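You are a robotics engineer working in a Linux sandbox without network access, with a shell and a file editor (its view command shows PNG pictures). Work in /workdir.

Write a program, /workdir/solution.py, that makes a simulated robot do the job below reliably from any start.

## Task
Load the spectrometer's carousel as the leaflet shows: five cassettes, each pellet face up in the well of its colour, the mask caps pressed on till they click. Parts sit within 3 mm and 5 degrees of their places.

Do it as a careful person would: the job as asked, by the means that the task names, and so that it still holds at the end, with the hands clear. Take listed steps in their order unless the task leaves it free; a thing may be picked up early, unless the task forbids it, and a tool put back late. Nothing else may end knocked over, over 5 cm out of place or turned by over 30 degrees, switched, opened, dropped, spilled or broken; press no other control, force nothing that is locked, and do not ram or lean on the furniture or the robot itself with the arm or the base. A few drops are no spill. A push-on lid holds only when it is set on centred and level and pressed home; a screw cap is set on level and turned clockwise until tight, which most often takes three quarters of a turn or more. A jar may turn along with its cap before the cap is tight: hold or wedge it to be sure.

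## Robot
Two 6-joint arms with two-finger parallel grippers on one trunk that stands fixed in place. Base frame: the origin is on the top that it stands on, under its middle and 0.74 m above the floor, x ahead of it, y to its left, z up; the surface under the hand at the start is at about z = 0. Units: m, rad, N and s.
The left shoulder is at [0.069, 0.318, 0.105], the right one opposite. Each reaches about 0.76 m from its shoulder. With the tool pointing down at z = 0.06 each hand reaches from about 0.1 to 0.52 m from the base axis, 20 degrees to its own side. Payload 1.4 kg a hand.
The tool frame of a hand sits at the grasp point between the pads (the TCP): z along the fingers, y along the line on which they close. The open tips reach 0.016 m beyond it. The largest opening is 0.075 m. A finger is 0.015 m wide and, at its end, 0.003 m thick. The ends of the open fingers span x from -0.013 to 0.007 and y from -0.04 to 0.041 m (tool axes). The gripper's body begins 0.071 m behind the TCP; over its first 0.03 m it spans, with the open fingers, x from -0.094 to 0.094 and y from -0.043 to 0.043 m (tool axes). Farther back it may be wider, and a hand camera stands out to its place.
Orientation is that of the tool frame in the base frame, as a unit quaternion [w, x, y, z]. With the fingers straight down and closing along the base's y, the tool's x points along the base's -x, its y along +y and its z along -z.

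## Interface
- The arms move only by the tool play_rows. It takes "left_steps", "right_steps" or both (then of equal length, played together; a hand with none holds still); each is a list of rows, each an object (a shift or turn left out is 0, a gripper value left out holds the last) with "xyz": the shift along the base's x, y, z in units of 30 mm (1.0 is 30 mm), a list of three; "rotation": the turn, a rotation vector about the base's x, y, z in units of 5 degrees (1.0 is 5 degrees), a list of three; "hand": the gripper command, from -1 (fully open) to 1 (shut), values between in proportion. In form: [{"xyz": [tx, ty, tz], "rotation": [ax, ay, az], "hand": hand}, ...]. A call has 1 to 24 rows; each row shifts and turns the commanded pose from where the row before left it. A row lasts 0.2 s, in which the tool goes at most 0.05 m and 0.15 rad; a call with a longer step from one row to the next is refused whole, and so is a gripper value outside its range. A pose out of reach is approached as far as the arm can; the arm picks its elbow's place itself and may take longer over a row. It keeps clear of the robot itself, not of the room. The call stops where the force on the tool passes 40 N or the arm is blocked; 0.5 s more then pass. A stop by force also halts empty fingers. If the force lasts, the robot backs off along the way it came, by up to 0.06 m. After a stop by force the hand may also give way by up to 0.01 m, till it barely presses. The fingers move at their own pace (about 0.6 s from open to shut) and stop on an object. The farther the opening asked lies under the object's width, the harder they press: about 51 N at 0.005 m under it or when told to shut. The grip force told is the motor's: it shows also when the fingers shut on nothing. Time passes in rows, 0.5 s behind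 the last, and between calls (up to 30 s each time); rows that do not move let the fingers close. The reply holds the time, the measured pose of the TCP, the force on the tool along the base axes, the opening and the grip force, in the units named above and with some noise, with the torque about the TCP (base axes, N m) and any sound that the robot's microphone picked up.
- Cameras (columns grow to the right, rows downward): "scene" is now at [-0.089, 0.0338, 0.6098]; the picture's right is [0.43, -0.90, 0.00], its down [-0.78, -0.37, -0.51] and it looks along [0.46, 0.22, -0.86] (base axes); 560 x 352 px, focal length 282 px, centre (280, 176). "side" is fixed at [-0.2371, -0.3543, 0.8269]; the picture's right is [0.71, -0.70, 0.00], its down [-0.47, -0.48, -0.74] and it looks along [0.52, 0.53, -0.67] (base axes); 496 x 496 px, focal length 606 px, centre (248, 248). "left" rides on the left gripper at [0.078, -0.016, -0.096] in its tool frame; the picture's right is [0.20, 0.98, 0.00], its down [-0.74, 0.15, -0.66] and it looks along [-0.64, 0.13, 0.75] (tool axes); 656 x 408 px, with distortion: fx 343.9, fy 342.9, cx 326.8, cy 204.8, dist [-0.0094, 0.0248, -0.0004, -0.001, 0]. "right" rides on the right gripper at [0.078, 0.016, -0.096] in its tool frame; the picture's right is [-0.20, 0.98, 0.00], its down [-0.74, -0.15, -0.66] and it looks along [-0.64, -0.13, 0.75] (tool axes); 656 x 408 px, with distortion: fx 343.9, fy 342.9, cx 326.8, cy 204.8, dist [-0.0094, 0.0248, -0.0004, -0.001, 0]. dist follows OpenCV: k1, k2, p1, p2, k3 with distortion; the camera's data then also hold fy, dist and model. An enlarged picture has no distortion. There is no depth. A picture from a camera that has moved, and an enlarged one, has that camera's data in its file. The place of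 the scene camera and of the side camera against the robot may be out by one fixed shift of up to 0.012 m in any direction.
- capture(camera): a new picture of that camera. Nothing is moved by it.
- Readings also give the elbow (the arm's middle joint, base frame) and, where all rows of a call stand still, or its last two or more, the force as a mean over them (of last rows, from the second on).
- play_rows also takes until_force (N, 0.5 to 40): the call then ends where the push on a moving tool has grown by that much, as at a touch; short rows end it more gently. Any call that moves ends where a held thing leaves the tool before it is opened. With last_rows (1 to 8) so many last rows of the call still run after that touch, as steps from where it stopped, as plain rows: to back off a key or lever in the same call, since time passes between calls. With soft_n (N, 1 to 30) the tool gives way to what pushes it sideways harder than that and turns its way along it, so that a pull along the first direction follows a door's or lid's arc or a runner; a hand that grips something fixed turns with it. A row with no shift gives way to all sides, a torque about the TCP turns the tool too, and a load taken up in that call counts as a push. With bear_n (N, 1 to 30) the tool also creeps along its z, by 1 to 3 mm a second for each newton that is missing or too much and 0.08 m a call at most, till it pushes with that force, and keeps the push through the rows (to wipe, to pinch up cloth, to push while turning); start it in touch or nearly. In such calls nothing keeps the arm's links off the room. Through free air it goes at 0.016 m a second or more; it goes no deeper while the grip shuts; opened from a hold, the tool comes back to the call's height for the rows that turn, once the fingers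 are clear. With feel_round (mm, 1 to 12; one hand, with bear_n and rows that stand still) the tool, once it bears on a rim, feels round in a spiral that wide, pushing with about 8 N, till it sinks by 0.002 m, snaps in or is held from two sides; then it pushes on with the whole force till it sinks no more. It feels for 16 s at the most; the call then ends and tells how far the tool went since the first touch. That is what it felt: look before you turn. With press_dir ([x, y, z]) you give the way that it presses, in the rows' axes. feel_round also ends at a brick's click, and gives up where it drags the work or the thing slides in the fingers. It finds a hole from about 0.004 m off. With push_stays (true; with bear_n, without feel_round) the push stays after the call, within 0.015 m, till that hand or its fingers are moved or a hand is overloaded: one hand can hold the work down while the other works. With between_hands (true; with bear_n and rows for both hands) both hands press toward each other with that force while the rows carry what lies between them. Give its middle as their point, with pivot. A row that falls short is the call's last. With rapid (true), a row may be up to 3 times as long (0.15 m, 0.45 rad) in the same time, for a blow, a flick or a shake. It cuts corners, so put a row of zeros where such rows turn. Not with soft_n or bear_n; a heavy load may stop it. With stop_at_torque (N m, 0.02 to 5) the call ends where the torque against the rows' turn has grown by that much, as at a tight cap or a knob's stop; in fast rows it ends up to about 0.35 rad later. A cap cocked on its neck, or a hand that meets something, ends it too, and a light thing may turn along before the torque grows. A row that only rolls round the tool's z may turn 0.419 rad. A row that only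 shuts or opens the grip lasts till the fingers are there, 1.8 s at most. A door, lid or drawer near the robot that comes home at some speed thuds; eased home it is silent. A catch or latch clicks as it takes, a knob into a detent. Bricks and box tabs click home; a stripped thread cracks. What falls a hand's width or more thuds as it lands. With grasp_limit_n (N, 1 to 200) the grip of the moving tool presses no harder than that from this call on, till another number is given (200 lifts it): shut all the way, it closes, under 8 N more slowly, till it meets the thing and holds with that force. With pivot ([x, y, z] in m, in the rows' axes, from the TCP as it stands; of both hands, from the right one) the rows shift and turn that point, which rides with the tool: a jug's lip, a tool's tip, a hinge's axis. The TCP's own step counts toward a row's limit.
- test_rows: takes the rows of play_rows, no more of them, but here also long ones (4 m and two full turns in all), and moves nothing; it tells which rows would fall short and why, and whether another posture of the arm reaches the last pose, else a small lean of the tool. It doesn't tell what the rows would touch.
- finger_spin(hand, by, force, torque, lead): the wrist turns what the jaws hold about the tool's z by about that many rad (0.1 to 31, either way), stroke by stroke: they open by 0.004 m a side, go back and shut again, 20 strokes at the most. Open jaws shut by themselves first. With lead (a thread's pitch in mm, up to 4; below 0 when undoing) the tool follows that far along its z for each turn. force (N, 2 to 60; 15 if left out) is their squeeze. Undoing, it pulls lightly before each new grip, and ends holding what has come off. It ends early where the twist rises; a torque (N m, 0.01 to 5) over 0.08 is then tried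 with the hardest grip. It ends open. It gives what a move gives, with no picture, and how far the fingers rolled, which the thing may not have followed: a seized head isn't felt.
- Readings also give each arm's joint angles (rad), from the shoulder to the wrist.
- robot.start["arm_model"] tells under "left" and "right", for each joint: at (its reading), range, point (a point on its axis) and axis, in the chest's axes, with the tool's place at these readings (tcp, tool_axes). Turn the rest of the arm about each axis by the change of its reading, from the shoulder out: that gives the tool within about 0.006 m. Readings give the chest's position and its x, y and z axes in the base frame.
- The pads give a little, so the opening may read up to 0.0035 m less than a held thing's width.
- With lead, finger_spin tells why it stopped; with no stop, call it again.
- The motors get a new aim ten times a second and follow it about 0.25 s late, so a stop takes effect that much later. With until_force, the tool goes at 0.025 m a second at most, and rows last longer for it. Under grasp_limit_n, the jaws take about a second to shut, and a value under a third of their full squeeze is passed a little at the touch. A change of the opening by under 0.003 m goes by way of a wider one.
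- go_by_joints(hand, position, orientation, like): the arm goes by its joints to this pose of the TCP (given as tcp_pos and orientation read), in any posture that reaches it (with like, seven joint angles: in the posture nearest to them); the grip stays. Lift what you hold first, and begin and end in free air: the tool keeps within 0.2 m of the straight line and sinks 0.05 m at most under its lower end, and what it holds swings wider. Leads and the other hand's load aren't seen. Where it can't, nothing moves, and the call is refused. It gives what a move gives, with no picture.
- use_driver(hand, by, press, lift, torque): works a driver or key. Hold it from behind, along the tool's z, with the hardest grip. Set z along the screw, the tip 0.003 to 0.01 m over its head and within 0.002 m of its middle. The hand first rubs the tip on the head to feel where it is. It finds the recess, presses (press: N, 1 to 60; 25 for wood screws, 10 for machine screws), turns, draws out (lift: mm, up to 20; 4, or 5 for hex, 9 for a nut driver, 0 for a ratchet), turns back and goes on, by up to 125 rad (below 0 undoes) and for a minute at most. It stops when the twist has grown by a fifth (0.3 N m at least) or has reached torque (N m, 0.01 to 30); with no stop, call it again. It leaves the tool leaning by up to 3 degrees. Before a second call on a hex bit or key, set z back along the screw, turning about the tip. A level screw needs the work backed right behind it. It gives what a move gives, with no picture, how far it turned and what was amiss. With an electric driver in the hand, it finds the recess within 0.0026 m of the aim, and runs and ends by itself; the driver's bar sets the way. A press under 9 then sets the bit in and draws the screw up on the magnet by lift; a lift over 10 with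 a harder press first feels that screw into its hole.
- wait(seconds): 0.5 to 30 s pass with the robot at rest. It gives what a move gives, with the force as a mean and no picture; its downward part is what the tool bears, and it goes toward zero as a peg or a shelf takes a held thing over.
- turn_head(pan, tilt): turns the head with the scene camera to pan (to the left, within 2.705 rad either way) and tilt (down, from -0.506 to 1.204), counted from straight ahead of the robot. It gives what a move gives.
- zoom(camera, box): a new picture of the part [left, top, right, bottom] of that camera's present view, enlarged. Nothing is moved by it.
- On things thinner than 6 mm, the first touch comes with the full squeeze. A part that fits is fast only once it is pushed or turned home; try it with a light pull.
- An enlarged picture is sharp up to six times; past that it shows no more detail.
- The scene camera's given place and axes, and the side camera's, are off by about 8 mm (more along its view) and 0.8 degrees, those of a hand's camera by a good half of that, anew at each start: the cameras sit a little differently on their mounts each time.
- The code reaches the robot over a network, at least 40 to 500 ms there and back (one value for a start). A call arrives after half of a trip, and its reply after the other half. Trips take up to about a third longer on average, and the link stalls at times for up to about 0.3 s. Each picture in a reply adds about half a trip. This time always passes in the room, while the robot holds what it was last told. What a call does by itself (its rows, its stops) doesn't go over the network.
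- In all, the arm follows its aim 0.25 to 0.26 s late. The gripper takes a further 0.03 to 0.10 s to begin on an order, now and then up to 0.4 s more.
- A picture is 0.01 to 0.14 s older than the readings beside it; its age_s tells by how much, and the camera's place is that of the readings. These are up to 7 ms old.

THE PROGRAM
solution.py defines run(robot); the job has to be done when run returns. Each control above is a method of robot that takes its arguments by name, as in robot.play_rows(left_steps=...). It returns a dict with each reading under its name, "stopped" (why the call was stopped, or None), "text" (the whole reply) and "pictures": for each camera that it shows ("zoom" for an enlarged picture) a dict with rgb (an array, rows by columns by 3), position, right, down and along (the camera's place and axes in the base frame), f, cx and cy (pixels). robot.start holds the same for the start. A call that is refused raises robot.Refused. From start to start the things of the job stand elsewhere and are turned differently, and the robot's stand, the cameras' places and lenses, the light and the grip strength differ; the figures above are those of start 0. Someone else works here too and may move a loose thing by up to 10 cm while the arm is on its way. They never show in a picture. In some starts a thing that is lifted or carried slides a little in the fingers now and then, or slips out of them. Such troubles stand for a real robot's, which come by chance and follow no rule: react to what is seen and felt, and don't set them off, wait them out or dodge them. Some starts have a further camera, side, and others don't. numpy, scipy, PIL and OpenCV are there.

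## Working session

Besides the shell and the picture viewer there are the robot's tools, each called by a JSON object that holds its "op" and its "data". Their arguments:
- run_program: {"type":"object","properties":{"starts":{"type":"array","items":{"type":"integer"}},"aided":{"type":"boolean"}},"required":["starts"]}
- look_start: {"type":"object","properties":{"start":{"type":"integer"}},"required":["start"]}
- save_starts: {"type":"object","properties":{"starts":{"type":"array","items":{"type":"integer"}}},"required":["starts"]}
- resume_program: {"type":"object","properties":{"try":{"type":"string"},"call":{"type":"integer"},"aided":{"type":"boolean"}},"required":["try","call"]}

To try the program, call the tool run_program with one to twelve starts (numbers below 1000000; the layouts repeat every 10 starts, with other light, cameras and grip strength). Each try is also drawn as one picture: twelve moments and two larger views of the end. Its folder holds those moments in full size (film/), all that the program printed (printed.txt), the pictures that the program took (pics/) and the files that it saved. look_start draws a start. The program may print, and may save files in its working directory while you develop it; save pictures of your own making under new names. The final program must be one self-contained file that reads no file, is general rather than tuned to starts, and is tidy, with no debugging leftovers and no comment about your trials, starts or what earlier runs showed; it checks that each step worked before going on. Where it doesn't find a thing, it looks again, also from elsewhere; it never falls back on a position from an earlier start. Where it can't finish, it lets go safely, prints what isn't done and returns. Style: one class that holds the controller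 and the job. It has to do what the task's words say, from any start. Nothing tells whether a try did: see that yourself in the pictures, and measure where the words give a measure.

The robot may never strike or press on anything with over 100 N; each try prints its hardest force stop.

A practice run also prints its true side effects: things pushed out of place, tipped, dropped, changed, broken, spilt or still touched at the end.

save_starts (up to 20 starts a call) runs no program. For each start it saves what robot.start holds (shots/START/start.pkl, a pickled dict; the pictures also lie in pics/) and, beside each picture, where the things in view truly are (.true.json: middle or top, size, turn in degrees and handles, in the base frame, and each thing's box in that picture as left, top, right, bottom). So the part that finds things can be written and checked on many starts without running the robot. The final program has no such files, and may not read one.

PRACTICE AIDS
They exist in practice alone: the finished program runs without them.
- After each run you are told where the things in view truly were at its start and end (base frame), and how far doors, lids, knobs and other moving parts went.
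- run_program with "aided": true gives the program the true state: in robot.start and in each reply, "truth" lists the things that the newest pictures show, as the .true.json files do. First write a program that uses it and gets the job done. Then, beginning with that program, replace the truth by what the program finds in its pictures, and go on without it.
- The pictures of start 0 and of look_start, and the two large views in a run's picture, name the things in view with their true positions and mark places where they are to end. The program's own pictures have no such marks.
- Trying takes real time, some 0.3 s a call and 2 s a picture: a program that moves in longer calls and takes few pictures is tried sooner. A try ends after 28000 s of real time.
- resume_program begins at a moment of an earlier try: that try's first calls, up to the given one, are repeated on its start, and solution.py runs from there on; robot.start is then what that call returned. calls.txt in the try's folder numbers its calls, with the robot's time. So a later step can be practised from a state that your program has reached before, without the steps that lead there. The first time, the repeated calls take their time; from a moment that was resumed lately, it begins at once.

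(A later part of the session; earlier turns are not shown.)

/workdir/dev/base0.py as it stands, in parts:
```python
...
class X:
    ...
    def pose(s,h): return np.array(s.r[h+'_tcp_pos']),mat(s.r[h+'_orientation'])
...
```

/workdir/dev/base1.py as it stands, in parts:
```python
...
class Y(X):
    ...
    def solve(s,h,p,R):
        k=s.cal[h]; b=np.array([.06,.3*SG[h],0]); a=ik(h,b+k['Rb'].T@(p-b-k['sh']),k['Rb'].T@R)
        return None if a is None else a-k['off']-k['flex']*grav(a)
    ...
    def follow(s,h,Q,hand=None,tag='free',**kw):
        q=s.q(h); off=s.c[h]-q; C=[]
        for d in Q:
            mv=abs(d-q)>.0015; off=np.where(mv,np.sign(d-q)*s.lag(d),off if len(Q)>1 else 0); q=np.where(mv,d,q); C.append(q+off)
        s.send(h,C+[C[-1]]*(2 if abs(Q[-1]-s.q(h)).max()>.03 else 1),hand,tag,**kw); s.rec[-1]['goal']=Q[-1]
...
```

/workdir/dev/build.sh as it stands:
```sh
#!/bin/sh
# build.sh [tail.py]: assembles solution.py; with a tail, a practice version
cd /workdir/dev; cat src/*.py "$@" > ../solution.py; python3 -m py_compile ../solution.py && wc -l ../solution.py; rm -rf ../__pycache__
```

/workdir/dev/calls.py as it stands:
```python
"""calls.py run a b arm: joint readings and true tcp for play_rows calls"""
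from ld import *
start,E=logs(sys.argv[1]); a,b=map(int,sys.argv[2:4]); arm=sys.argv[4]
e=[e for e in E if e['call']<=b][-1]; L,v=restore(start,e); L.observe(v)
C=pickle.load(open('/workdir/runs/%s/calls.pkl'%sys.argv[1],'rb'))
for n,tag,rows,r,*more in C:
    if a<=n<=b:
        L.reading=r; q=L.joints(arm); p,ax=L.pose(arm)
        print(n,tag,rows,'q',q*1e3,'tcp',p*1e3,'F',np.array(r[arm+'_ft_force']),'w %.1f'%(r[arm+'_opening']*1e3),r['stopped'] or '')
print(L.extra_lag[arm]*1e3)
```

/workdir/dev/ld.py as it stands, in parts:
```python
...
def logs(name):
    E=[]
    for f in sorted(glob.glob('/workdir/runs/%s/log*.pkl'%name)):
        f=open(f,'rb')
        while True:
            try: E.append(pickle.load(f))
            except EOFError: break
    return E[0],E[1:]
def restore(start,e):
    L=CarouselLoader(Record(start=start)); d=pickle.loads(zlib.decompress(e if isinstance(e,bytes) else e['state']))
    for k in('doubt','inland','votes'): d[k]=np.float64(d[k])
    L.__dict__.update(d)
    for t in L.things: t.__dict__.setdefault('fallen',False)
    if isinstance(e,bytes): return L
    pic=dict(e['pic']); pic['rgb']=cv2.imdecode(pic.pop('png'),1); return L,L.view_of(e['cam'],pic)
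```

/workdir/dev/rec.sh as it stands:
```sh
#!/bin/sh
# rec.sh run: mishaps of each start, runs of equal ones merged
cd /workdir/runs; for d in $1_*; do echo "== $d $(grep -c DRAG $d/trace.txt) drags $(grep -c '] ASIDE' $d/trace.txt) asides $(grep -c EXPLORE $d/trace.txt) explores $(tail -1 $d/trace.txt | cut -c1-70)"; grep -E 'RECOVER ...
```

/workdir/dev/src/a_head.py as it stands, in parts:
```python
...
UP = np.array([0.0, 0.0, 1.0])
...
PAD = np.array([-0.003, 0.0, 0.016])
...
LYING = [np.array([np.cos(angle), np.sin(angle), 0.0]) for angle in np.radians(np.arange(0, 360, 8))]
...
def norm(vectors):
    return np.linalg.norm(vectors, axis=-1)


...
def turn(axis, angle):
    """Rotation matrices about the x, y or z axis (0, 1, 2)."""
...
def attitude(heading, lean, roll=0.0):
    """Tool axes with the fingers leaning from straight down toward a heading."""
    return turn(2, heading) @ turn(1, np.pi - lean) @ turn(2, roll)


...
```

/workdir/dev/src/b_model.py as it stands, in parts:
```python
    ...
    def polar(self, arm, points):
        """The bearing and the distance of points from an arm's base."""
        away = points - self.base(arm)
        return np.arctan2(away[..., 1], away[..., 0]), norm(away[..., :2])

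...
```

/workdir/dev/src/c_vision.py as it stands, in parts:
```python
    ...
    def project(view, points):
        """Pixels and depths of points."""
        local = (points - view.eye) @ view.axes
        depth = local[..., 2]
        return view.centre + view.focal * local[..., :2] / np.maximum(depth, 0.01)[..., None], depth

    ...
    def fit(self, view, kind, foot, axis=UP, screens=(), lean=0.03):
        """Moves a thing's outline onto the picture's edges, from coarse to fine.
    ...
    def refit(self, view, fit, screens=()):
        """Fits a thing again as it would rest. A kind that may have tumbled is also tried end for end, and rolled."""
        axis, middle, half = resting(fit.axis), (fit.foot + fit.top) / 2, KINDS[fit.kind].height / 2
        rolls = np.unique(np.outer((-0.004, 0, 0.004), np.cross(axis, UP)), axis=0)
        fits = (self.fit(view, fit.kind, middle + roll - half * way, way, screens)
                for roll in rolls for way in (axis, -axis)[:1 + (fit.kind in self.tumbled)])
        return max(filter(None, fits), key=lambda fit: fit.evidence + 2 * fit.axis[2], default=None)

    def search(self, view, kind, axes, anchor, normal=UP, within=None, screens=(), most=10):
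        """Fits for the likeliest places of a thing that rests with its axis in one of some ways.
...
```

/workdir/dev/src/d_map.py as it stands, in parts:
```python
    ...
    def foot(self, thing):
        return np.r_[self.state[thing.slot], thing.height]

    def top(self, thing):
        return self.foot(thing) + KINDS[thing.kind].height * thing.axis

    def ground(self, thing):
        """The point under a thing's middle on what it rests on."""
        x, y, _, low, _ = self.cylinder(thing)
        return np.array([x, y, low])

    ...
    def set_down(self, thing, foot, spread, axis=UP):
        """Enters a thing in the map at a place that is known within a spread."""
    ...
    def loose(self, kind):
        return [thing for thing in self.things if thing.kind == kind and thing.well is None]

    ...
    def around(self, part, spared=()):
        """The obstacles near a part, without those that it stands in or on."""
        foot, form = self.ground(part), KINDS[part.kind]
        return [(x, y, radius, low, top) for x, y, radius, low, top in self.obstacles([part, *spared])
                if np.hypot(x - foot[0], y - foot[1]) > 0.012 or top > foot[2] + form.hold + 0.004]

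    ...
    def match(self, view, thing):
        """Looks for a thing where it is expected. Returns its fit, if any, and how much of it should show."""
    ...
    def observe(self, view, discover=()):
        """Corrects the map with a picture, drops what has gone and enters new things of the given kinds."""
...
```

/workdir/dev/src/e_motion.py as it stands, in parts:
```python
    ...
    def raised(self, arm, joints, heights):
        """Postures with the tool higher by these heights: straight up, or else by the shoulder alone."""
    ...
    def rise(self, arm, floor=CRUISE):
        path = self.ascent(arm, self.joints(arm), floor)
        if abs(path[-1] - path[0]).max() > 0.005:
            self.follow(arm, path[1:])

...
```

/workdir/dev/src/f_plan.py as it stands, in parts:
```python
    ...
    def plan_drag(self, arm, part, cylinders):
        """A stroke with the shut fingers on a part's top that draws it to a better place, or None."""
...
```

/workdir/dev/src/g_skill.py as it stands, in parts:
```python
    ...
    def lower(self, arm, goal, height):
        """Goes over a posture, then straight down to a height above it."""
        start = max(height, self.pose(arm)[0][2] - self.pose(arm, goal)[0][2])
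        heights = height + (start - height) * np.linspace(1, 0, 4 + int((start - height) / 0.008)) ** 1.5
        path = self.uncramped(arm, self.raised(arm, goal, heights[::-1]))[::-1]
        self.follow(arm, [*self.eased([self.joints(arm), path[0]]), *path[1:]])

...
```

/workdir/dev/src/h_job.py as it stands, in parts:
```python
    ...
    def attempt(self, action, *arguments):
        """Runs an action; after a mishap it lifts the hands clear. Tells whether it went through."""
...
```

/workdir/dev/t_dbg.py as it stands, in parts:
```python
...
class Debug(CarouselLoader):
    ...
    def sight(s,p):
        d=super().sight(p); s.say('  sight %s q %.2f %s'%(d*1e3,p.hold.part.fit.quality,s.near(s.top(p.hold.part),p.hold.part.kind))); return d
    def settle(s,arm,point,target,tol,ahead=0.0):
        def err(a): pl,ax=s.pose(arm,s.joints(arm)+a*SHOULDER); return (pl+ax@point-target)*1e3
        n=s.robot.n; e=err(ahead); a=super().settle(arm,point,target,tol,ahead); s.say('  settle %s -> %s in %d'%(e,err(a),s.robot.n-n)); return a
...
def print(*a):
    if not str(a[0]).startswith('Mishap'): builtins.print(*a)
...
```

View /tmp/a.png

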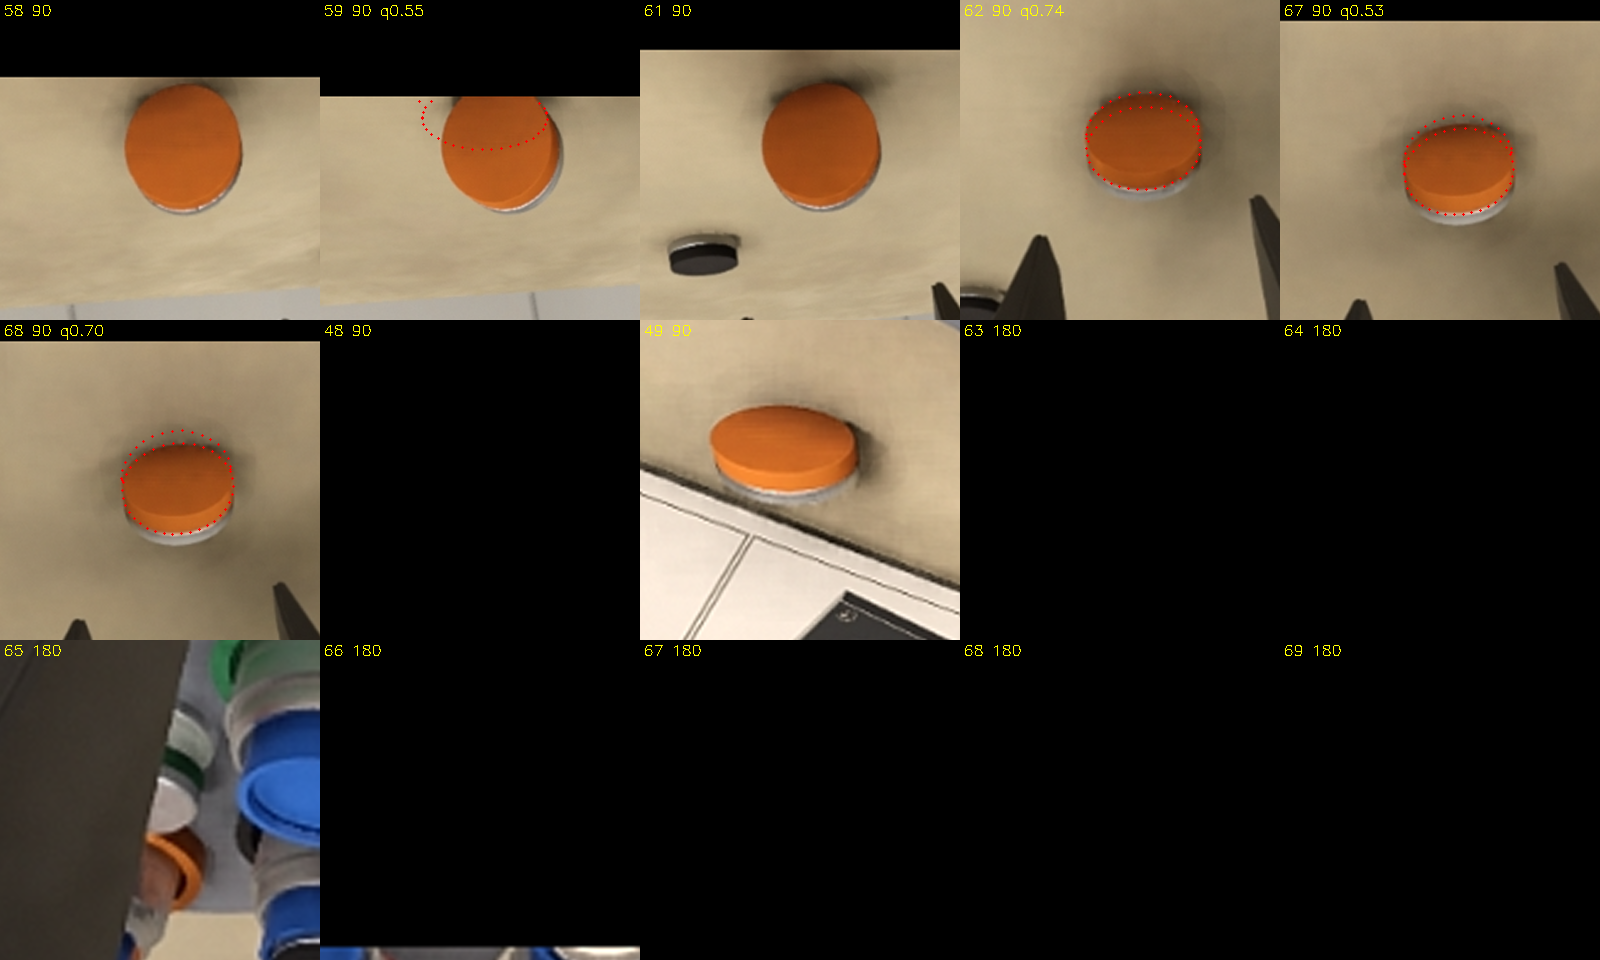

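```bash
cd /workdir/dev; ls -la t_*.py; grep -l "b64\|base64" *.py; cut -c1-220 t_h1.py | head -20; sed -n 328,341p ../runs/032_start45/calls.txt | cut -c1-150; python3 calls.py 032_start45 337 341 right | cut -c1-200
```

```text
-rw-r--r-- 1 agent agent 3578 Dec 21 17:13 t_collect.py
-rw-r--r-- 1 agent agent 6991 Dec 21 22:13 t_dbg.py
-rw-r--r-- 1 agent agent  749 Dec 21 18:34 t_e1.py
-rw-r--r-- 1 agent agent 1729 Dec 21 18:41 t_e2.py
-rw-r--r-- 1 agent agent 1202 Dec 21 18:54 t_e3.py
-rw-r--r-- 1 agent agent 1456 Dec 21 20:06 t_h1.py
-rw-r--r-- 1 agent agent 3405 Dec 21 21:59 t_h2.py
-rw-r--r-- 1 agent agent 1592 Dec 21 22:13 t_h3.py
-rw-r--r-- 1 agent agent  146 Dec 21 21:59 t_p.py
-rw-r--r-- 1 agent agent 1322 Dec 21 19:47 t_scan.py


def ready(L):
    L.attempt(L.begin)
    for _ in range(20):
        if L.loose('well') and L.main_arm() in L.calibrated and not L.missing(): break
        L.attempt(L.advance)
def truth(L,name): return np.array([t for t in L.robot.truth if name in t['name']][0]['centre'])*1e3
def run(robot):
    L=Debug(robot)
    try:
        ready(L)
        well=[w for w in L.loose('well') if w.colour=='black']
        for k in range(8):
            L.attempt(L.fetch,'pellet',well)
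            L.say('black at %s'%truth(L,'black'),True)
            if L.held['left']: L.attempt(L.set_aside,'left'); break
        for col in ('green',):
          for force,lean,roll in ((6,.3,1.57),(6,.3,0),(9,.3,0)):
            p=[p for p in L.loose('pellet') if p.colour==col][0]; KINDS['pellet'].drag=force
328 611.4 s play_rows
329 612.7 s play_rows
330 615.2 s play_rows
331 615.5 s capture
332 619.3 s play_rows
333 620.0 s test_rows
334 625.5 s play_rows
335 626.4 s play_rows
336 626.6 s capture
337 631.5 s play_rows
338 632.8 s play_rows
339 636.9 s play_rows
340 639.8 s play_rows
341 642.5 s test_rows
337 drag 17 q [-223.  1112.  1018.   -33.   -79.8 1492. ] tcp [ 751.2 -391.2   24.7] F [-1.   1.1  0.3] w 0.1 
338 drag 3 q [-223.  1107.  1018.   -33.   -76.8 1492. ] tcp [ 751.6 -391.8   28. ] F [-4.1  1.2 -0.1] w 0.1 
339 drag 17 q [-230.   960.  1361.  -176.   -88.8 1478. ] tcp [ 705.3 -384.1    6. ] F [-1.  -0.1  4.4] w 0.1 
340 drag 10 q [-229.   798.  1372.   -77.   -81.8 1477. ] tcp [ 700.7 -384.    83.7] F [ 2.9 -1.2  1.9] w 0.1 
[[ 0.   0.   0.   0.   0.   0. ]
 [ 0.  -0.4  0.  -6.9  3.2  0. ]
 [ 0.  12.8  0.   5.1  3.7  0. ]]
```

```bash
cd /workdir/dev; export OMP_NUM_THREADS=1 OPENBLAS_NUM_THREADS=1; cat > mkres.py <<'E'
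"""mkres.py run view: writes t_state.py with the program's state before that view; prints the call to resume at"""
from ld import *
import base64
start,E=logs(sys.argv[1]); e=E[int(sys.argv[2])-1]
st={k:v for k,v in start.items() if k not in('truth','pictures')}; st['pictures']={c:{k:(v.shape if k=='rgb' else v) for k,v in p.items()} for c,p in start['pictures'].items()}
open('t_state.py','w').write('''
import base64
def resumed(robot,cls=None):
    start=pickle.loads(zlib.decompress(base64.b85decode(%r))); now=robot.start
    for p in start['pictures'].values(): p['rgb']=np.zeros(p['rgb'],np.uint8)
    start['truth']=now.get('truth')
    class R:
        Refused=robot.Refused
        def __getattr__(s,n): return getattr(robot,n)
    r=R(); r.start=start; L=(cls or Debug)(r); d=pickle.loads(zlib.decompress(base64.b85decode(%r)))
    for k in('doubt','inland','votes'): d[k]=np.float64(d[k])
    for k in('views','t0'): d.pop(k)
    L.__dict__.update(d); L.reading={**L.reading,**now}; return L
'''%(base64.b85encode(zlib.compress(pickle.dumps(st))).decode(),base64.b85encode(e['state']).decode()))
print('call',e['call'],e['tag'])
E
python3 mkres.py 032_start45 53; ls -la t_state.py
cat > t_x.py <<'E'
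def truth(L,name): t=[t for t in L.robot.truth if name in t['name']][0]; return np.r_[np.array(t['centre'])*1e3,t['tilt']]
def run(robot):
    L=resumed(robot)
    try:
        part=[p for p in L.loose('pellet') if p.colour=='orange'][0]
        for force,lean in ((6,1.05),(3,1.05),(10,1.05),(6,.9)):
            plan=L.plan_drag('right',part,L.around(part)); arm=plan.arm
            shift=L.sight(plan); place,axes=L.pose(arm,plan.joints); tip=place+axes@PAD+shift
            axes=attitude(np.arctan2(axes[1,2],axes[0,2]),lean,np.pi/2)
            path=L.solve(arm,tip-axes@PAD+np.linspace(0,.5,5)[:,None]*plan.stroke,np.tile(axes,(5,1,1)))
            if not np.isfinite(path).all(): print('no path',force,lean); continue
            L.lower(arm,path[0],.01); place,axes=L.pose(arm,L.raised(arm,path[0],.01)[0]); L.settle(arm,PAD,place+axes@PAD,.002)
            t0=truth(L,'orange'); f0=L.foot(part); print('force',force,lean,t0)
            for k,q in enumerate([[*L.raised(arm,path[0],[.006,.003]),path[0]],*[[p] for p in path[1:]]]):
                L.follow(arm,q,push=-force*UP); pl,ax=L.pose(arm); print('  tip',(pl+ax@PAD-f0)*1e3,'lean %.2f'%np.arccos(-ax[2,2]),'F',L.reading[arm+'_ft_force'],'moved',truth(L,'orange')-t0)
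            L.set_down(part,f0+np.r_[(truth(L,'orange')-t0)[:2],0]/1e3,.005); L.rise(arm)
    except Exception: print(traceback.format_exc()[-900:])
E
./build.sh t_dbg.py t_state.py t_x.py
```

```text
call 331 insert
-rw-r--r-- 1 agent agent 237662 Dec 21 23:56 t_state.py
1918 ../solution.py
```

{"op": "resume_program", "data": {"try": "032_start45", "call": 331, "aided": true}}

```text
start 45: the program ran to its end; ended at 638 s after 14 calls; force stops 0; side effects: xc pellet2 is still touched; picture: runs/033_start45/film.png
truly, at the start (base frame, m): cassette body middle [0.28, -0.021, 0.016], turned -41.0 degrees; pellet support middle [0.261, 0.077, 0.02], turned -42.0 degrees; red ore pellet middle [0.503, -0.113, 0.006], turned -25.0 degrees; cassette body middle [0.04, -0.109, 0.016], turned 48.0 degrees; pellet support middle [0.156, 0.025, 0.02], turned -171.0 degrees; white ore pellet middle [0.53, -0.179, 0.006], turned 70.0 degrees; cassette body middle [0.182, -0.217, 0.016], turned -176.0 degrees; pellet support middle [0.101, -0.068, 0.02], turned -6.0 degrees; orange ore pellet middle [0.754, -0.403, 0.006], turned 28.0 degrees; cassette body middle [-0.042, 0.202, 0.016], turned -137.0 degrees; pellet support middle [0.19, 0.096, 0.02], turned -86.0 degrees; black ore pellet middle [0.566, -0.515, 0.006], turned 117.0 degrees; cassette body middle [0.401, 0.018, 0.016], turned -13.0 degrees; pellet support middle [0.277, 0.194, 0.02], turned -131.0 degrees; green ore pellet middle [0.602, -0.23, 0.006], turned 12.0 degrees; mask cap middle [0.634, -0.311, 0.015], turned 24.0 degrees
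truly, at the end (base frame, m): cassette body middle [0.395, -0.193, 0.038], turned -125.0 degrees; pellet support middle [0.303, -0.1, 0.046], turned -64.0 degrees; red ore pellet middle [0.503, -0.113, 0.006], turned -25.0 degrees; cassette body middle [0.374, -0.062, 0.038], turned 20.0 degrees; pellet support middle [0.375, -0.062, 0.046], turned 153.0 degrees; white ore pellet middle [0.53, -0.179, 0.006], turned 70.0 degrees; cassette body middle [0.433, -0.121, 0.038], turned -142.0 degrees; pellet support middle [0.433, -0.121, 0.046], turned -57.0 degrees; orange ore pellet middle [0.752, -0.403, 0.006], turned 28.0 degrees; cassette body middle [0.314, -0.18, 0.038], turned -92.0 degrees; pellet support middle [0.395, -0.193, 0.046], turned -140.0 degrees; cassette body middle [0.302, -0.099, 0.038], turned -27.0 degrees; pellet support middle [0.314, -0.18, 0.046], turned -172.0 degrees; green ore pellet middle [0.602, -0.23, 0.006], turned 12.0 degrees; mask cap middle [0.634, -0.311, 0.015], turned 24.0 degrees; mask cap middle [0.416, -0.508, 0.015], turned -41.0 degrees
force 6 1.05 [ 754. -403.    6.    0.]
  tip [ 8.6 -1.5  8.8] lean 1.04 F [3.8, -1.4, 5.7] moved [ 0.  0. -1.  0.]
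  tip [ 3.4 -1.2  8.6] lean 1.05 F [-3.0, 0.2, 4.6] moved [-2.  0. -1.  0.]
[12 v1]    !! stopped in row 4 (right hand): the arm was blocked (hand on something outside); the commanded pose is now the measured one | []
Traceback (most recent call last):
  File "solution.py", line 1916, in run
    L.follow(arm,q,push=-force*UP); pl,ax=L.pose(arm); print('  tip',(pl+ax@PAD-f0)*1e3,'lean %.2f'%np.arccos(-ax[2,2]),'F',L.reading[arm+'_ft_force'],'moved',truth(L,'orange')-t0)
    ~~~~~~~~^^^^^^^^^^^^^^^^^^^^^^
  File "solution.py", line 1025, in follow
    self.send(arm, commands + commands[-1:] * (1 + far) + [rest + load])
    ~~~~~~~~~^^^^^^^^^^^^^^^^^^^^^^^^^^^^^^^^^^^^^^^^^^^^^^^^^^^^^^^^^^^
  File "solution.py", line 990, in send
    raise RuntimeError(f"the {arm} arm stopped: {trouble}")
RuntimeError: the right arm stopped: stopped in row 4 (right hand): the arm was blocked (hand on something outside); the commanded pose is now the measured one
```

```bash
cd /workdir/dev; cat > t_x.py <<'E'
def truth(L,name): t=[t for t in L.robot.truth if name in t['name']][0]; return np.r_[np.array(t['centre'])*1e3,t['tilt']]
def one(L,part,force,lean,roll,behind,length,n=5,head=0):
    plan=L.plan_drag('right',part,L.around(part)); arm='right'; b=L.polar(arm,L.foot(part))[0]; way=-turn(2,b)[:,0]
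    axes=attitude(b+head,lean,roll); q=L.solve(arm,L.top(part)-behind*way-axes@PAD,axes)
    if not np.isfinite(q).all(): return print('no pose',force,lean,roll)
    plan.joints=q; L.sight(plan); tip=L.top(part)-behind*way
    path=L.solve(arm,tip-axes@PAD+np.linspace(0,length,n)[:,None]*way,np.tile(axes,(n,1,1)))
    L.lower(arm,path[0],.01); place,axes=L.pose(arm,L.raised(arm,path[0],.01)[0]); L.settle(arm,PAD,place+axes@PAD,.002)
    t0=truth(L,'orange'); f0=L.foot(part)
    try: L.follow(arm,[*L.raised(arm,path[0],[.006,.003]),*path],push=-force*UP)
    finally:
        pl,ax=L.pose(arm); print(force,lean,roll,behind,length,n,'at',t0,'tip',(pl+ax@PAD-f0)*1e3,'F',L.reading[arm+'_ft_force'],'moved',truth(L,'orange')-t0)
        L.set_down(part,f0+np.r_[(truth(L,'orange')-t0)[:2],0]/1e3,.005)
    L.rise(arm)
def run(robot):
    L=resumed(robot)
    try:
        part=[p for p in L.loose('pellet') if p.colour=='orange'][0]
        for v in VAR: L.attempt(one,L,part,*v)
    except Exception: print(traceback.format_exc()[-900:])
VAR=[(6,1.05,1.57,.01,.02),(3,1.05,1.57,.01,.02),(12,1.05,1.57,.01,.02),(6,1.05,-1.57,.01,.02),(6,.9,1.57,.01,.02),(6,1.2,1.57,.01,.02),(6,1.0,1.0,.01,.02),(6,.8,1.57,.01,.02),(6,.8,0.0,.01,.02)]
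E
./build.sh t_dbg.py t_state.py t_x.py
```

```text
1922 ../solution.py
```

{"op": "resume_program", "data": {"try": "032_start45", "call": 331, "aided": true}}

```text
start 45: the program ran to its end; ended at 799 s after 78 calls; force stops 0; side effects: none; picture: runs/034_start45/film.png
truly, at the start (base frame, m): cassette body middle [0.28, -0.021, 0.016], turned -41.0 degrees; pellet support middle [0.261, 0.077, 0.02], turned -42.0 degrees; red ore pellet middle [0.503, -0.113, 0.006], turned -25.0 degrees; cassette body middle [0.04, -0.109, 0.016], turned 48.0 degrees; pellet support middle [0.156, 0.025, 0.02], turned -171.0 degrees; white ore pellet middle [0.53, -0.179, 0.006], turned 70.0 degrees; cassette body middle [0.182, -0.217, 0.016], turned -176.0 degrees; pellet support middle [0.101, -0.068, 0.02], turned -6.0 degrees; orange ore pellet middle [0.754, -0.403, 0.006], turned 28.0 degrees; cassette body middle [-0.042, 0.202, 0.016], turned -137.0 degrees; pellet support middle [0.19, 0.096, 0.02], turned -86.0 degrees; black ore pellet middle [0.566, -0.515, 0.006], turned 117.0 degrees; cassette body middle [0.401, 0.018, 0.016], turned -13.0 degrees; pellet support middle [0.277, 0.194, 0.02], turned -131.0 degrees; green ore pellet middle [0.602, -0.23, 0.006], turned 12.0 degrees; mask cap middle [0.634, -0.311, 0.015], turned 24.0 degrees
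truly, at the end (base frame, m): cassette body middle [0.395, -0.193, 0.038], turned -125.0 degrees; pellet support middle [0.303, -0.1, 0.046], turned -64.0 degrees; red ore pellet middle [0.503, -0.113, 0.006], turned -25.0 degrees; cassette body middle [0.374, -0.062, 0.038], turned 20.0 degrees; pellet support middle [0.375, -0.062, 0.046], turned 153.0 degrees; white ore pellet middle [0.53, -0.179, 0.006], turned 70.0 degrees; cassette body middle [0.433, -0.121, 0.038], turned -142.0 degrees; pellet support middle [0.433, -0.121, 0.046], turned -57.0 degrees; orange ore pellet middle [0.677, -0.388, 0.006], turned 28.0 degrees; cassette body middle [0.314, -0.18, 0.038], turned -92.0 degrees; pellet support middle [0.395, -0.193, 0.046], turned -140.0 degrees; black ore pellet middle [0.566, -0.515, 0.006], turned 117.0 degrees; cassette body middle [0.302, -0.099, 0.038], turned -27.0 degrees; pellet support middle [0.314, -0.18, 0.046], turned -172.0 degrees; green ore pellet middle [0.602, -0.23, 0.006], turned 12.0 degrees; mask cap middle [0.61, -0.307, 0.015], turned 23.0 degrees
[8 v1]    !! stopped in row 12 (right hand): the arm was blocked (hand on something outside); the commanded pose is now the measured one | []
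6 1.05 1.57 0.01 0.02 5 at [ 754. -403.    6.    0.] tip [-11.2   3.   12. ] F [-0.2, 0.4, 0.2] moved [-7.  2.  0.  0.]
3 1.05 1.57 0.01 0.02 5 at [ 747. -401.    6.    0.] tip [-10.1   0.4  10.7] F [-2.2, 0.9, 2.2] moved [-8.  1.  0.  0.]
[23 v3]    !! stopped in row 14 (right hand): the arm was blocked (hand on something outside); the commanded pose is now the measured one | []
12 1.05 1.57 0.01 0.02 5 at [ 738. -399.    6.    0.] tip [-11.5   3.4  12. ] F [0.0, 0.1, 1.2] moved [-19.   4.   0.   0.]
6 1.05 -1.57 0.01 0.02 5 at [ 719. -395.    6.    0.] tip [-10.6  -0.4  19.8] F [-2.8, -0.4, 7.1] moved [0. 0. 0. 0.]
6 0.9 1.57 0.01 0.02 5 at [ 719. -395.    6.    0.] tip [-10.6   3.1   9.8] F [1.7, -1.0, 5.8] moved [0. 0. 0. 0.]
6 1.2 1.57 0.01 0.02 5 at [ 719. -395.    6.    0.] tip [-11.4   2.4   9.5] F [-0.4, 0.4, 5.9] moved [-19.   4.  -1.   0.]
6 1.0 1.0 0.01 0.02 5 at [ 697. -391.    6.    0.] tip [-9.4  3.1 13.9] F [-6.4, 1.2, 6.4] moved [-1.  1.  2. 11.]
6 0.8 1.57 0.01 0.02 5 at [ 690. -389.    6.    0.] tip [-9.9  3.2 10.2] F [-0.1, 0.0, 5.4] moved [-2.  0. -1.  0.]
6 0.8 0.0 0.01 0.02 5 at [ 677. -388.    6.    0.] tip [-10.2  -1.   14.7] F [-3.2, 0.3, 6.0] moved [0. 0. 0. 1.]
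```

```bash
cd /workdir/dev; sed -i 's/^VAR=.*/VAR=[(3,1.05,1.57,.02,.012),(6,1.05,1.57,.02,.012),(3,1.15,1.57,.02,.012),(3,1.25,1.57,.02,.012),(3,.9,1.57,.02,.012),(3,1.05,1.57,.026,.012),(3,1.05,1.57,.016,.012),(3,.7,1.57,.019,.012)]/' t_x.py; ./build.sh t_dbg.py t_state.py t_x.py
```

```text
1922 ../solution.py
```

{"op": "resume_program", "data": {"try": "032_start45", "call": 331, "aided": true}}

```text
start 45: the program ran to its end; ended at 765 s after 70 calls; force stops 0; side effects: none; picture: runs/035_start45/film.png
truly, at the start (base frame, m): cassette body middle [0.28, -0.021, 0.016], turned -41.0 degrees; pellet support middle [0.261, 0.077, 0.02], turned -42.0 degrees; red ore pellet middle [0.503, -0.113, 0.006], turned -25.0 degrees; cassette body middle [0.04, -0.109, 0.016], turned 48.0 degrees; pellet support middle [0.156, 0.025, 0.02], turned -171.0 degrees; white ore pellet middle [0.53, -0.179, 0.006], turned 70.0 degrees; cassette body middle [0.182, -0.217, 0.016], turned -176.0 degrees; pellet support middle [0.101, -0.068, 0.02], turned -6.0 degrees; orange ore pellet middle [0.754, -0.403, 0.006], turned 28.0 degrees; cassette body middle [-0.042, 0.202, 0.016], turned -137.0 degrees; pellet support middle [0.19, 0.096, 0.02], turned -86.0 degrees; black ore pellet middle [0.566, -0.515, 0.006], turned 117.0 degrees; cassette body middle [0.401, 0.018, 0.016], turned -13.0 degrees; pellet support middle [0.277, 0.194, 0.02], turned -131.0 degrees; green ore pellet middle [0.602, -0.23, 0.006], turned 12.0 degrees; mask cap middle [0.634, -0.311, 0.015], turned 24.0 degrees
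truly, at the end (base frame, m): cassette body middle [0.395, -0.193, 0.038], turned -125.0 degrees; pellet support middle [0.303, -0.1, 0.046], turned -64.0 degrees; red ore pellet middle [0.503, -0.113, 0.006], turned -25.0 degrees; cassette body middle [0.374, -0.062, 0.038], turned 20.0 degrees; pellet support middle [0.375, -0.062, 0.046], turned 153.0 degrees; white ore pellet middle [0.53, -0.179, 0.006], turned 70.0 degrees; cassette body middle [0.433, -0.121, 0.038], turned -142.0 degrees; pellet support middle [0.433, -0.121, 0.046], turned -57.0 degrees; orange ore pellet middle [0.68, -0.388, 0.006], turned 26.0 degrees; cassette body middle [0.314, -0.18, 0.038], turned -92.0 degrees; pellet support middle [0.395, -0.193, 0.046], turned -140.0 degrees; black ore pellet middle [0.566, -0.515, 0.006], turned 117.0 degrees; cassette body middle [0.302, -0.099, 0.038], turned -27.0 degrees; pellet support middle [0.314, -0.18, 0.046], turned -172.0 degrees; green ore pellet middle [0.602, -0.23, 0.006], turned 12.0 degrees; mask cap middle [0.634, -0.311, 0.015], turned 24.0 degrees
3 1.05 1.57 0.02 0.012 5 at [ 754. -403.    6.    0.] tip [ 7.1 -0.5 10.3] F [-2.1, 0.8, 2.9] moved [-10.   2.   0.   0.]
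[18 v2]    !! stopped in row 13 (right hand): the arm was blocked (hand on something outside); the commanded pose is now the measured one | []
6 1.05 1.57 0.02 0.012 5 at [ 742. -400.    6.    0.] tip [ 8.1 -1.1 11.9] F [0.2, 0.0, 1.1] moved [-9.  1.  0.  0.]
3 1.15 1.57 0.02 0.012 5 at [ 733. -399.    6.    0.] tip [ 6.8 -1.1 10. ] F [0.1, -0.5, 3.6] moved [-11.   2.   0.   0.]
3 1.25 1.57 0.02 0.012 5 at [ 721. -397.    6.    0.] tip [ 7.5 -1.3 11.6] F [-3.0, 1.8, 3.9] moved [0. 0. 0. 0.]
3 0.9 1.57 0.02 0.012 5 at [ 721. -397.    6.    0.] tip [ 7.6 -3.  10.4] F [3.0, -0.3, 2.6] moved [-9.  2.  0.  0.]
3 1.05 1.57 0.026 0.012 5 at [ 709. -395.    6.    0.] tip [12.9  0.2  8.5] F [0.2, 0.1, 3.0] moved [-10.   3.   0.   0.]
3 1.05 1.57 0.016 0.012 5 at [ 698. -392.    6.    0.] tip [ 3.8 -0.7 11.6] F [-1.6, -0.1, 2.1] moved [-2.  0.  0.  0.]
3 0.7 1.57 0.019 0.012 5 at [ 696. -391.    6.    0.] tip [ 6.1 -2.   6.9] F [0.1, 0.1, 2.1] moved [-13.   2.   7.  37.]
```

```bash
cd /workdir/dev; cat > dr.py <<'E'
import re,sys,glob,numpy as np,collections
R=collections.defaultdict(list)
for f in sorted(sum((glob.glob('/workdir/runs/%s_*/trace.txt'%r) for r in sys.argv[1:]),[])):
    cur=None
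    for l in open(f):
        num=lambda s:np.array(re.findall(r'-?\d+\.?\d*',s),float)
        m=re.search(r'DRAG (\w+) (?:\w+ )?(\w+)\[.*cost (\S+) lean (\S+).*stroke (\[.*?\])',l)
        if m: cur=[m[2],m[4],num(m[5]),None,f.split('/')[-2][-2:],m[3]]
        elif cur and ' sight' in l and 'truth' in l: cur[3]=num(l.split('truth')[1])
        elif cur and 'dragged' in l:
            if 'truth' in l and cur[3] is not None:
                t=num(l.split('truth')[1]); n=np.linalg.norm(cur[2]); R[cur[0],cur[1]].append('%s:%.0f/%.0f%s'%(cur[4],(t[:3]-cur[3][:3])@cur[2]/n,n,'T%d'%t[3] if t[3]>3 else ''))
            cur=None
        elif cur and 'RECOVER' in l: R[cur[0],cur[1]].append(cur[4]+':X'); cur=None
for k in sorted(R): print(k,' '.join(R[k]))
E
python3 dr.py 026 032; ./rec.sh 032 110 60
```

```text
('body', '1.05') 11:21/40 11:15/40 11:17/40 11:15/40 11:17/40 12:8/40 12:1/40 12:0/40 12:1/40 12:1/40 12:15/40 12:4/40 12:5/40 13:X 13:X 13:X 14:21/40 14:23/40 16:4/40 16:2/40 16:2/40 16:6/40 16:6/40 16:16/40 16:18/40 17:7/40 17:8/40 17:4/40 17:3/40 17:6/40 17:16/40 17:11/40 17:14/40 18:21/40 41:25/40 41:26/40 41:31/40 42:10/40 42:8/40 42:10/40 42:6/40 44:16/40 44:17/40 44:15/40 44:13/40 44:4/26 44:6/25 44:4/20 44:4/20 46:26/40 46:25/40 47:13/40 47:7/40 47:13/40 47:11/40 47:13/40 47:7/40 47:1/40 51:19/40 51:23/40 51:20/40 51:11/40 51:25/40 56:22/40 56:17/40 56:1/40 56:2/40
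('body', '1.10') 17:6/40 48:16/40
('body', '1.15') 11:18/40 47:16/40 48:10/40
('body', '1.20') 18:24/40 48:13/40
('body', '1.25') 11:18/40 13:X
('body', '1.30') 11:10/40 18:28/40 41:31/40 48:13/40 51:27/40
('body', '1.35') 11:11/40 41:34/40 51:31/40
('pellet', '0.60') 16:39/40 56:38/40
('pellet', '1.05') 15:X 19:36/40 45:9/40 45:8/40 45:16/40 45:27/40T90 49:41/40
('pellet', '1.10') 15:44/40
('support', '1.05') 11:23/40 12:22/40 12:39/40T89 41:40/40T89 42:25/40 47:X 47:18/40T90 47:0/40T90 47:38/40T90 47:28/40T90 47:16/20T90
('support', '1.10') 42:34/40 51:39/40
('support', '1.15') 12:X
('support', '1.20') 41:40/40T89
('support', '1.25') 11:38/40 12:35/40T89
('support', '1.30') 11:34/40 12:X 41:X 42:X 42:37/40 51:40/40
('support', '1.35') 12:X 41:40/40T90
('support', '1.40') 11:8/40 12:39/40T90 41:17/40T90 42:4/40 42:35/40 51:23/40
== 032_start40 0 drags 0 asides 1 explores [545 v77] END stacks [4, 4, 4, 4, 4] real 1443 sim 920
== 032_start41 10 drags 14 asides 13 explores [962 v147] END stacks [4, 4, 4, 4, 4] real 2459 sim 1922
  [62v18] !! stopped in row 9 (left hand): the held thing left the tool; the commanded pose is now the measured one | [] 
  [64v18] the left arm stopped: stopped in row 9 (left hand): the held thing left the tool; the commanded pose is now th 
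  [79v22] a body isn't where it was 
  [488v80] a support isn't where it was 
  [596v105] the hand doesn't come to rest at a support 
  [766v125] left hand would fall short: row 23 (row 23: the arm would meet the robot's body; short by 0.006 m and 0.017 ra 
  [772v126] the left arm stopped: it fell short 
== 032_start42 10 drags 15 asides 1 explores [796 v108] END stacks [4, 4, 4, 4, 4] real 2178 sim 1571
  [178v34] a body needs another grasp x3
  [427v68] a support needs another stroke 
== 032_start43 0 drags 4 asides 4 explores [600 v85] END stacks [4, 4, 4, 4, 4] real 1710 sim 1120
== 032_start44 8 drags 7 asides 2 explores [758 v96] END stacks [4, 4, 4, 4, 4] real 1822 sim 1284
  [394v59] the hand doesn't come to rest at a support 
  [717v93] the hand doesn't come to rest at a cap 
== 032_start45 4 drags 10 asides 0 explores [558 v97] END stacks [2, 2, 2, 2, 2] real 1529 sim 1035
  [141v28] the right arm stopped: it fell short x2
  [397v63] the pellet in the fingers isn't recognised x18
== 032_start46 2 drags 10 asides 15 explores [618 v124] END stacks [0, 0, 1, 0, 1] real 1764 sim 1105
  [118v38] the well of the black well isn't seen 
  [128v41] the body in the fingers isn't recognised x2
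  [175v50] the body didn't go in 
  [182v52] the body in the fingers isn't recognised x2
  [306v69] the body didn't go in x4
  [375v78] the body in the fingers isn't recognised x2
  [409v83] the body didn't go in 
  [413v84] the body in the fingers isn't recognised x2
  [436v90] a body isn't where it was 
  [501v107] the body didn't go in 
  [511v110] the body in the fingers isn't recognised x2
  [558v117] the body didn't go in x3
== 032_start47 14 drags 9 asides 11 explores [859 v127] END stacks [4, 4, 4, 4, 4] real 2129 sim 1518
  [196v35] a body needs another grasp x2
  [223v38] !! stopped in row 9 (left hand): the held thing left the tool; the commanded pose is now the measured one | [] 
  [225v38] the left arm stopped: stopped in row 9 (left hand): the held thing left the tool; the commanded pose is now th 
  [423v73] !! stopped in row 9 (left hand): the held thing left the tool; the commanded pose is now the measured one | [] 
  [425v73] the left arm stopped: stopped in row 9 (left hand): the held thing left the tool; the commanded pose is now th 
  [435v75] a support lies otherwise than it seemed 
  [486v80] no hand can get at a support 
  [517v88] a support lies otherwise than it seemed 
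  [777v119] !! stopped in row 9 (left hand): the held thing left the tool; the commanded pose is now the measured one | [] 
  [779v119] the left arm stopped: stopped in row 9 (left hand): the held thing left the tool; the commanded pose is now th 
== 032_start48 4 drags 5 asides 0 explores [705 v91] END stacks [4, 4, 4, 4, 4] real 1943 sim 1321
  [135v26] the body didn't go in x3
== 032_start49 3 drags 6 asides 1 explores [678 v91] END stacks [4, 4, 4, 4, 4] real 1740 sim 1186
  [49v16] a body isn't where it was 
== 032_start51 10 drags 18 asides 0 explores [890 v112] END stacks [4, 4, 4, 4, 4] real 2184 sim 1621
  [222v36] a body needs another grasp x3
  [253v40] the hand doesn't come to rest at a body 
  [406v57] the hand doesn't come to rest at a support 
  [521v71] the support didn't go in 
  [525v72] the support in the fingers isn't recognised 
  [670v90] the left arm stopped: it fell short x2
== 032_start56 5 drags 26 asides 3 explores [913 v138] END stacks [4, 4, 4, 4, 4] real 2245 sim 1554
  [100v23] !! stopped in row 9 (left hand): the held thing left the tool; the commanded pose is now the measured one | [] 
  [102v23] the left arm stopped: stopped in row 9 (left hand): the held thing left the tool; the commanded pose is now th 
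  [110v25] a body lies otherwise than it seemed 
  [150v31] a body needs another grasp 
  [202v41] a body isn't where it was 
  [285v54] a body needs another grasp x2
  [637v99] left hand would fall short: row 16 (row 16: the arm would meet the robot's body; short by 0.01 m and 0.0 rad;  
  [853v128] a cap isn't where it was x2
```

```bash
cd /workdir/dev; export OMP_NUM_THREADS=1 OPENBLAS_NUM_THREADS=1; cp -r src src_v4; cat > r2.py <<'E'
from ld import *
import re
for run in sys.argv[1:]:
    start,E=logs(run); out=[]
    for l in open('/workdir/runs/%s/trace.txt'%run):
        m=re.match(r'\[\d+ v(\d+)\]   sight .* q (\S+) (?:truth.* tilt (\d+))?',l)
        if not m or float(m[2])>.85: continue
        k=int(m[1]); L,v=restore(start,E[k-1]); L.observe(v); S=[t for t in v.seen if t.kind!='well' and not t.well and abs(t.fit.quality-float(m[2]))<.006]
        if not S: continue
        t=min(S,key=lambda t:norm(L.foot(t)-L.pose(v.camera)[0])); L.tumbled.add(t.kind); scr=t.fit.screens
        t0=time.time(); F=L.search(v,t.kind,LYING if abs(t.axis[2])>.5 else [UP,-UP],L.ground(t),within=.02*v.focal[0]/L.project(v,L.foot(t))[1],screens=scr,most=3); F=[g for g in (L.refit(v,f,scr) for f in F) if g]
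        b=max(F,key=lambda f:f.quality,default=None)
        out.append('%d%s%s:%d/%d%s'%(k,t.kind[0],'L' if abs(t.axis[2])<.5 else '',t.fit.quality*100,b.quality*100 if b else 0,'T'+m[3] if m[3] and int(m[3])>5 else ''))
    print(run,' '.join(out),flush=True)
E
python3 r2.py 032_start45 032_start47 032_start41 032_start40 032_start44 032_start48 > /tmp/o1 & python3 r2.py 032_start56 032_start51 032_start42 032_start43 032_start49 032_start46 > /tmp/o2; wait; cat /tmp/o1 /tmp/o2
```

```text
032_start45 16b:83/62 33b:81/53 36b:82/59 59p:55/95T90 62p:73/94T90 68p:70/92T90 74p:57/94T90 80p:73/92T90 86p:43/92T90 92p:47/96T90
032_start47 22b:81/45 25b:69/32 28b:84/47 29b:82/50 32b:84/57 33b:84/64 35b:77/40 37b:62/34 38b:64/26 55b:74/45 64s:83/48 67s:85/50 70s:83/48 73s:79/81 77sL:79/31T90 78sL:77/23T90 79sL:80/30T90 80sL:78/27T90 104p:78/71 110c:83/38
032_start41 33b:82/41 44b:84/49 65s:84/44 68s:77/55 74s:85/45 77s:72/53 102sL:81/28T90 103sL:75/36T90 105sL:78/34T89 109s:85/51 123p:80/68 133c:79/47 142c:83/45
032_start40 53p:84/71 71c:85/47
032_start44 34b:84/57 38b:68/46
032_start48 31b:71/35 32b:77/43 34b:81/49 35b:80/35 53s:78/45 56s:77/55 68p:84/73 74c:73/35 83c:83/44 86c:77/42
032_start56 31b:83/43 36bL:56/41T90 54b:74/45 56b:70/41 57b:76/39 69s:76/51 72s:84/45 75s:80/55 81s:78/57 88p:83/36 106p:84/68 131c:77/40 135c:82/46
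032_start51 16b:83/64 25b:80/46 28b:83/64 31b:83/61 36b:59/42 38b:50/39 39b:73/42 40b:61/41 42b:75/45 45b:84/64 48s:85/42 51s:76/50 54s:73/42 57s:81/53 58s:75/51 61s:83/70 64s:83/48 67s:79/65 70s:84/49 75s:85/48 87p:84/75 98c:77/41 107c:78/50
032_start42 34b:66/37 36b:79/39 38b:73/40 39b:82/45 45s:81/60 54s:80/47 61s:81/60 68s:83/40 72s:80/63
032_start43 20b:75/58 23b:78/62 26b:83/67 32b:75/43 35b:83/60 44s:83/50 59p:77/78 68c:78/40 71c:85/47 74c:82/53 77c:85/44
032_start49 45s:83/65 54p:80/66 80c:82/50
032_start46 65b:72/51 82b:83/64 116b:78/63 122b:82/61
```

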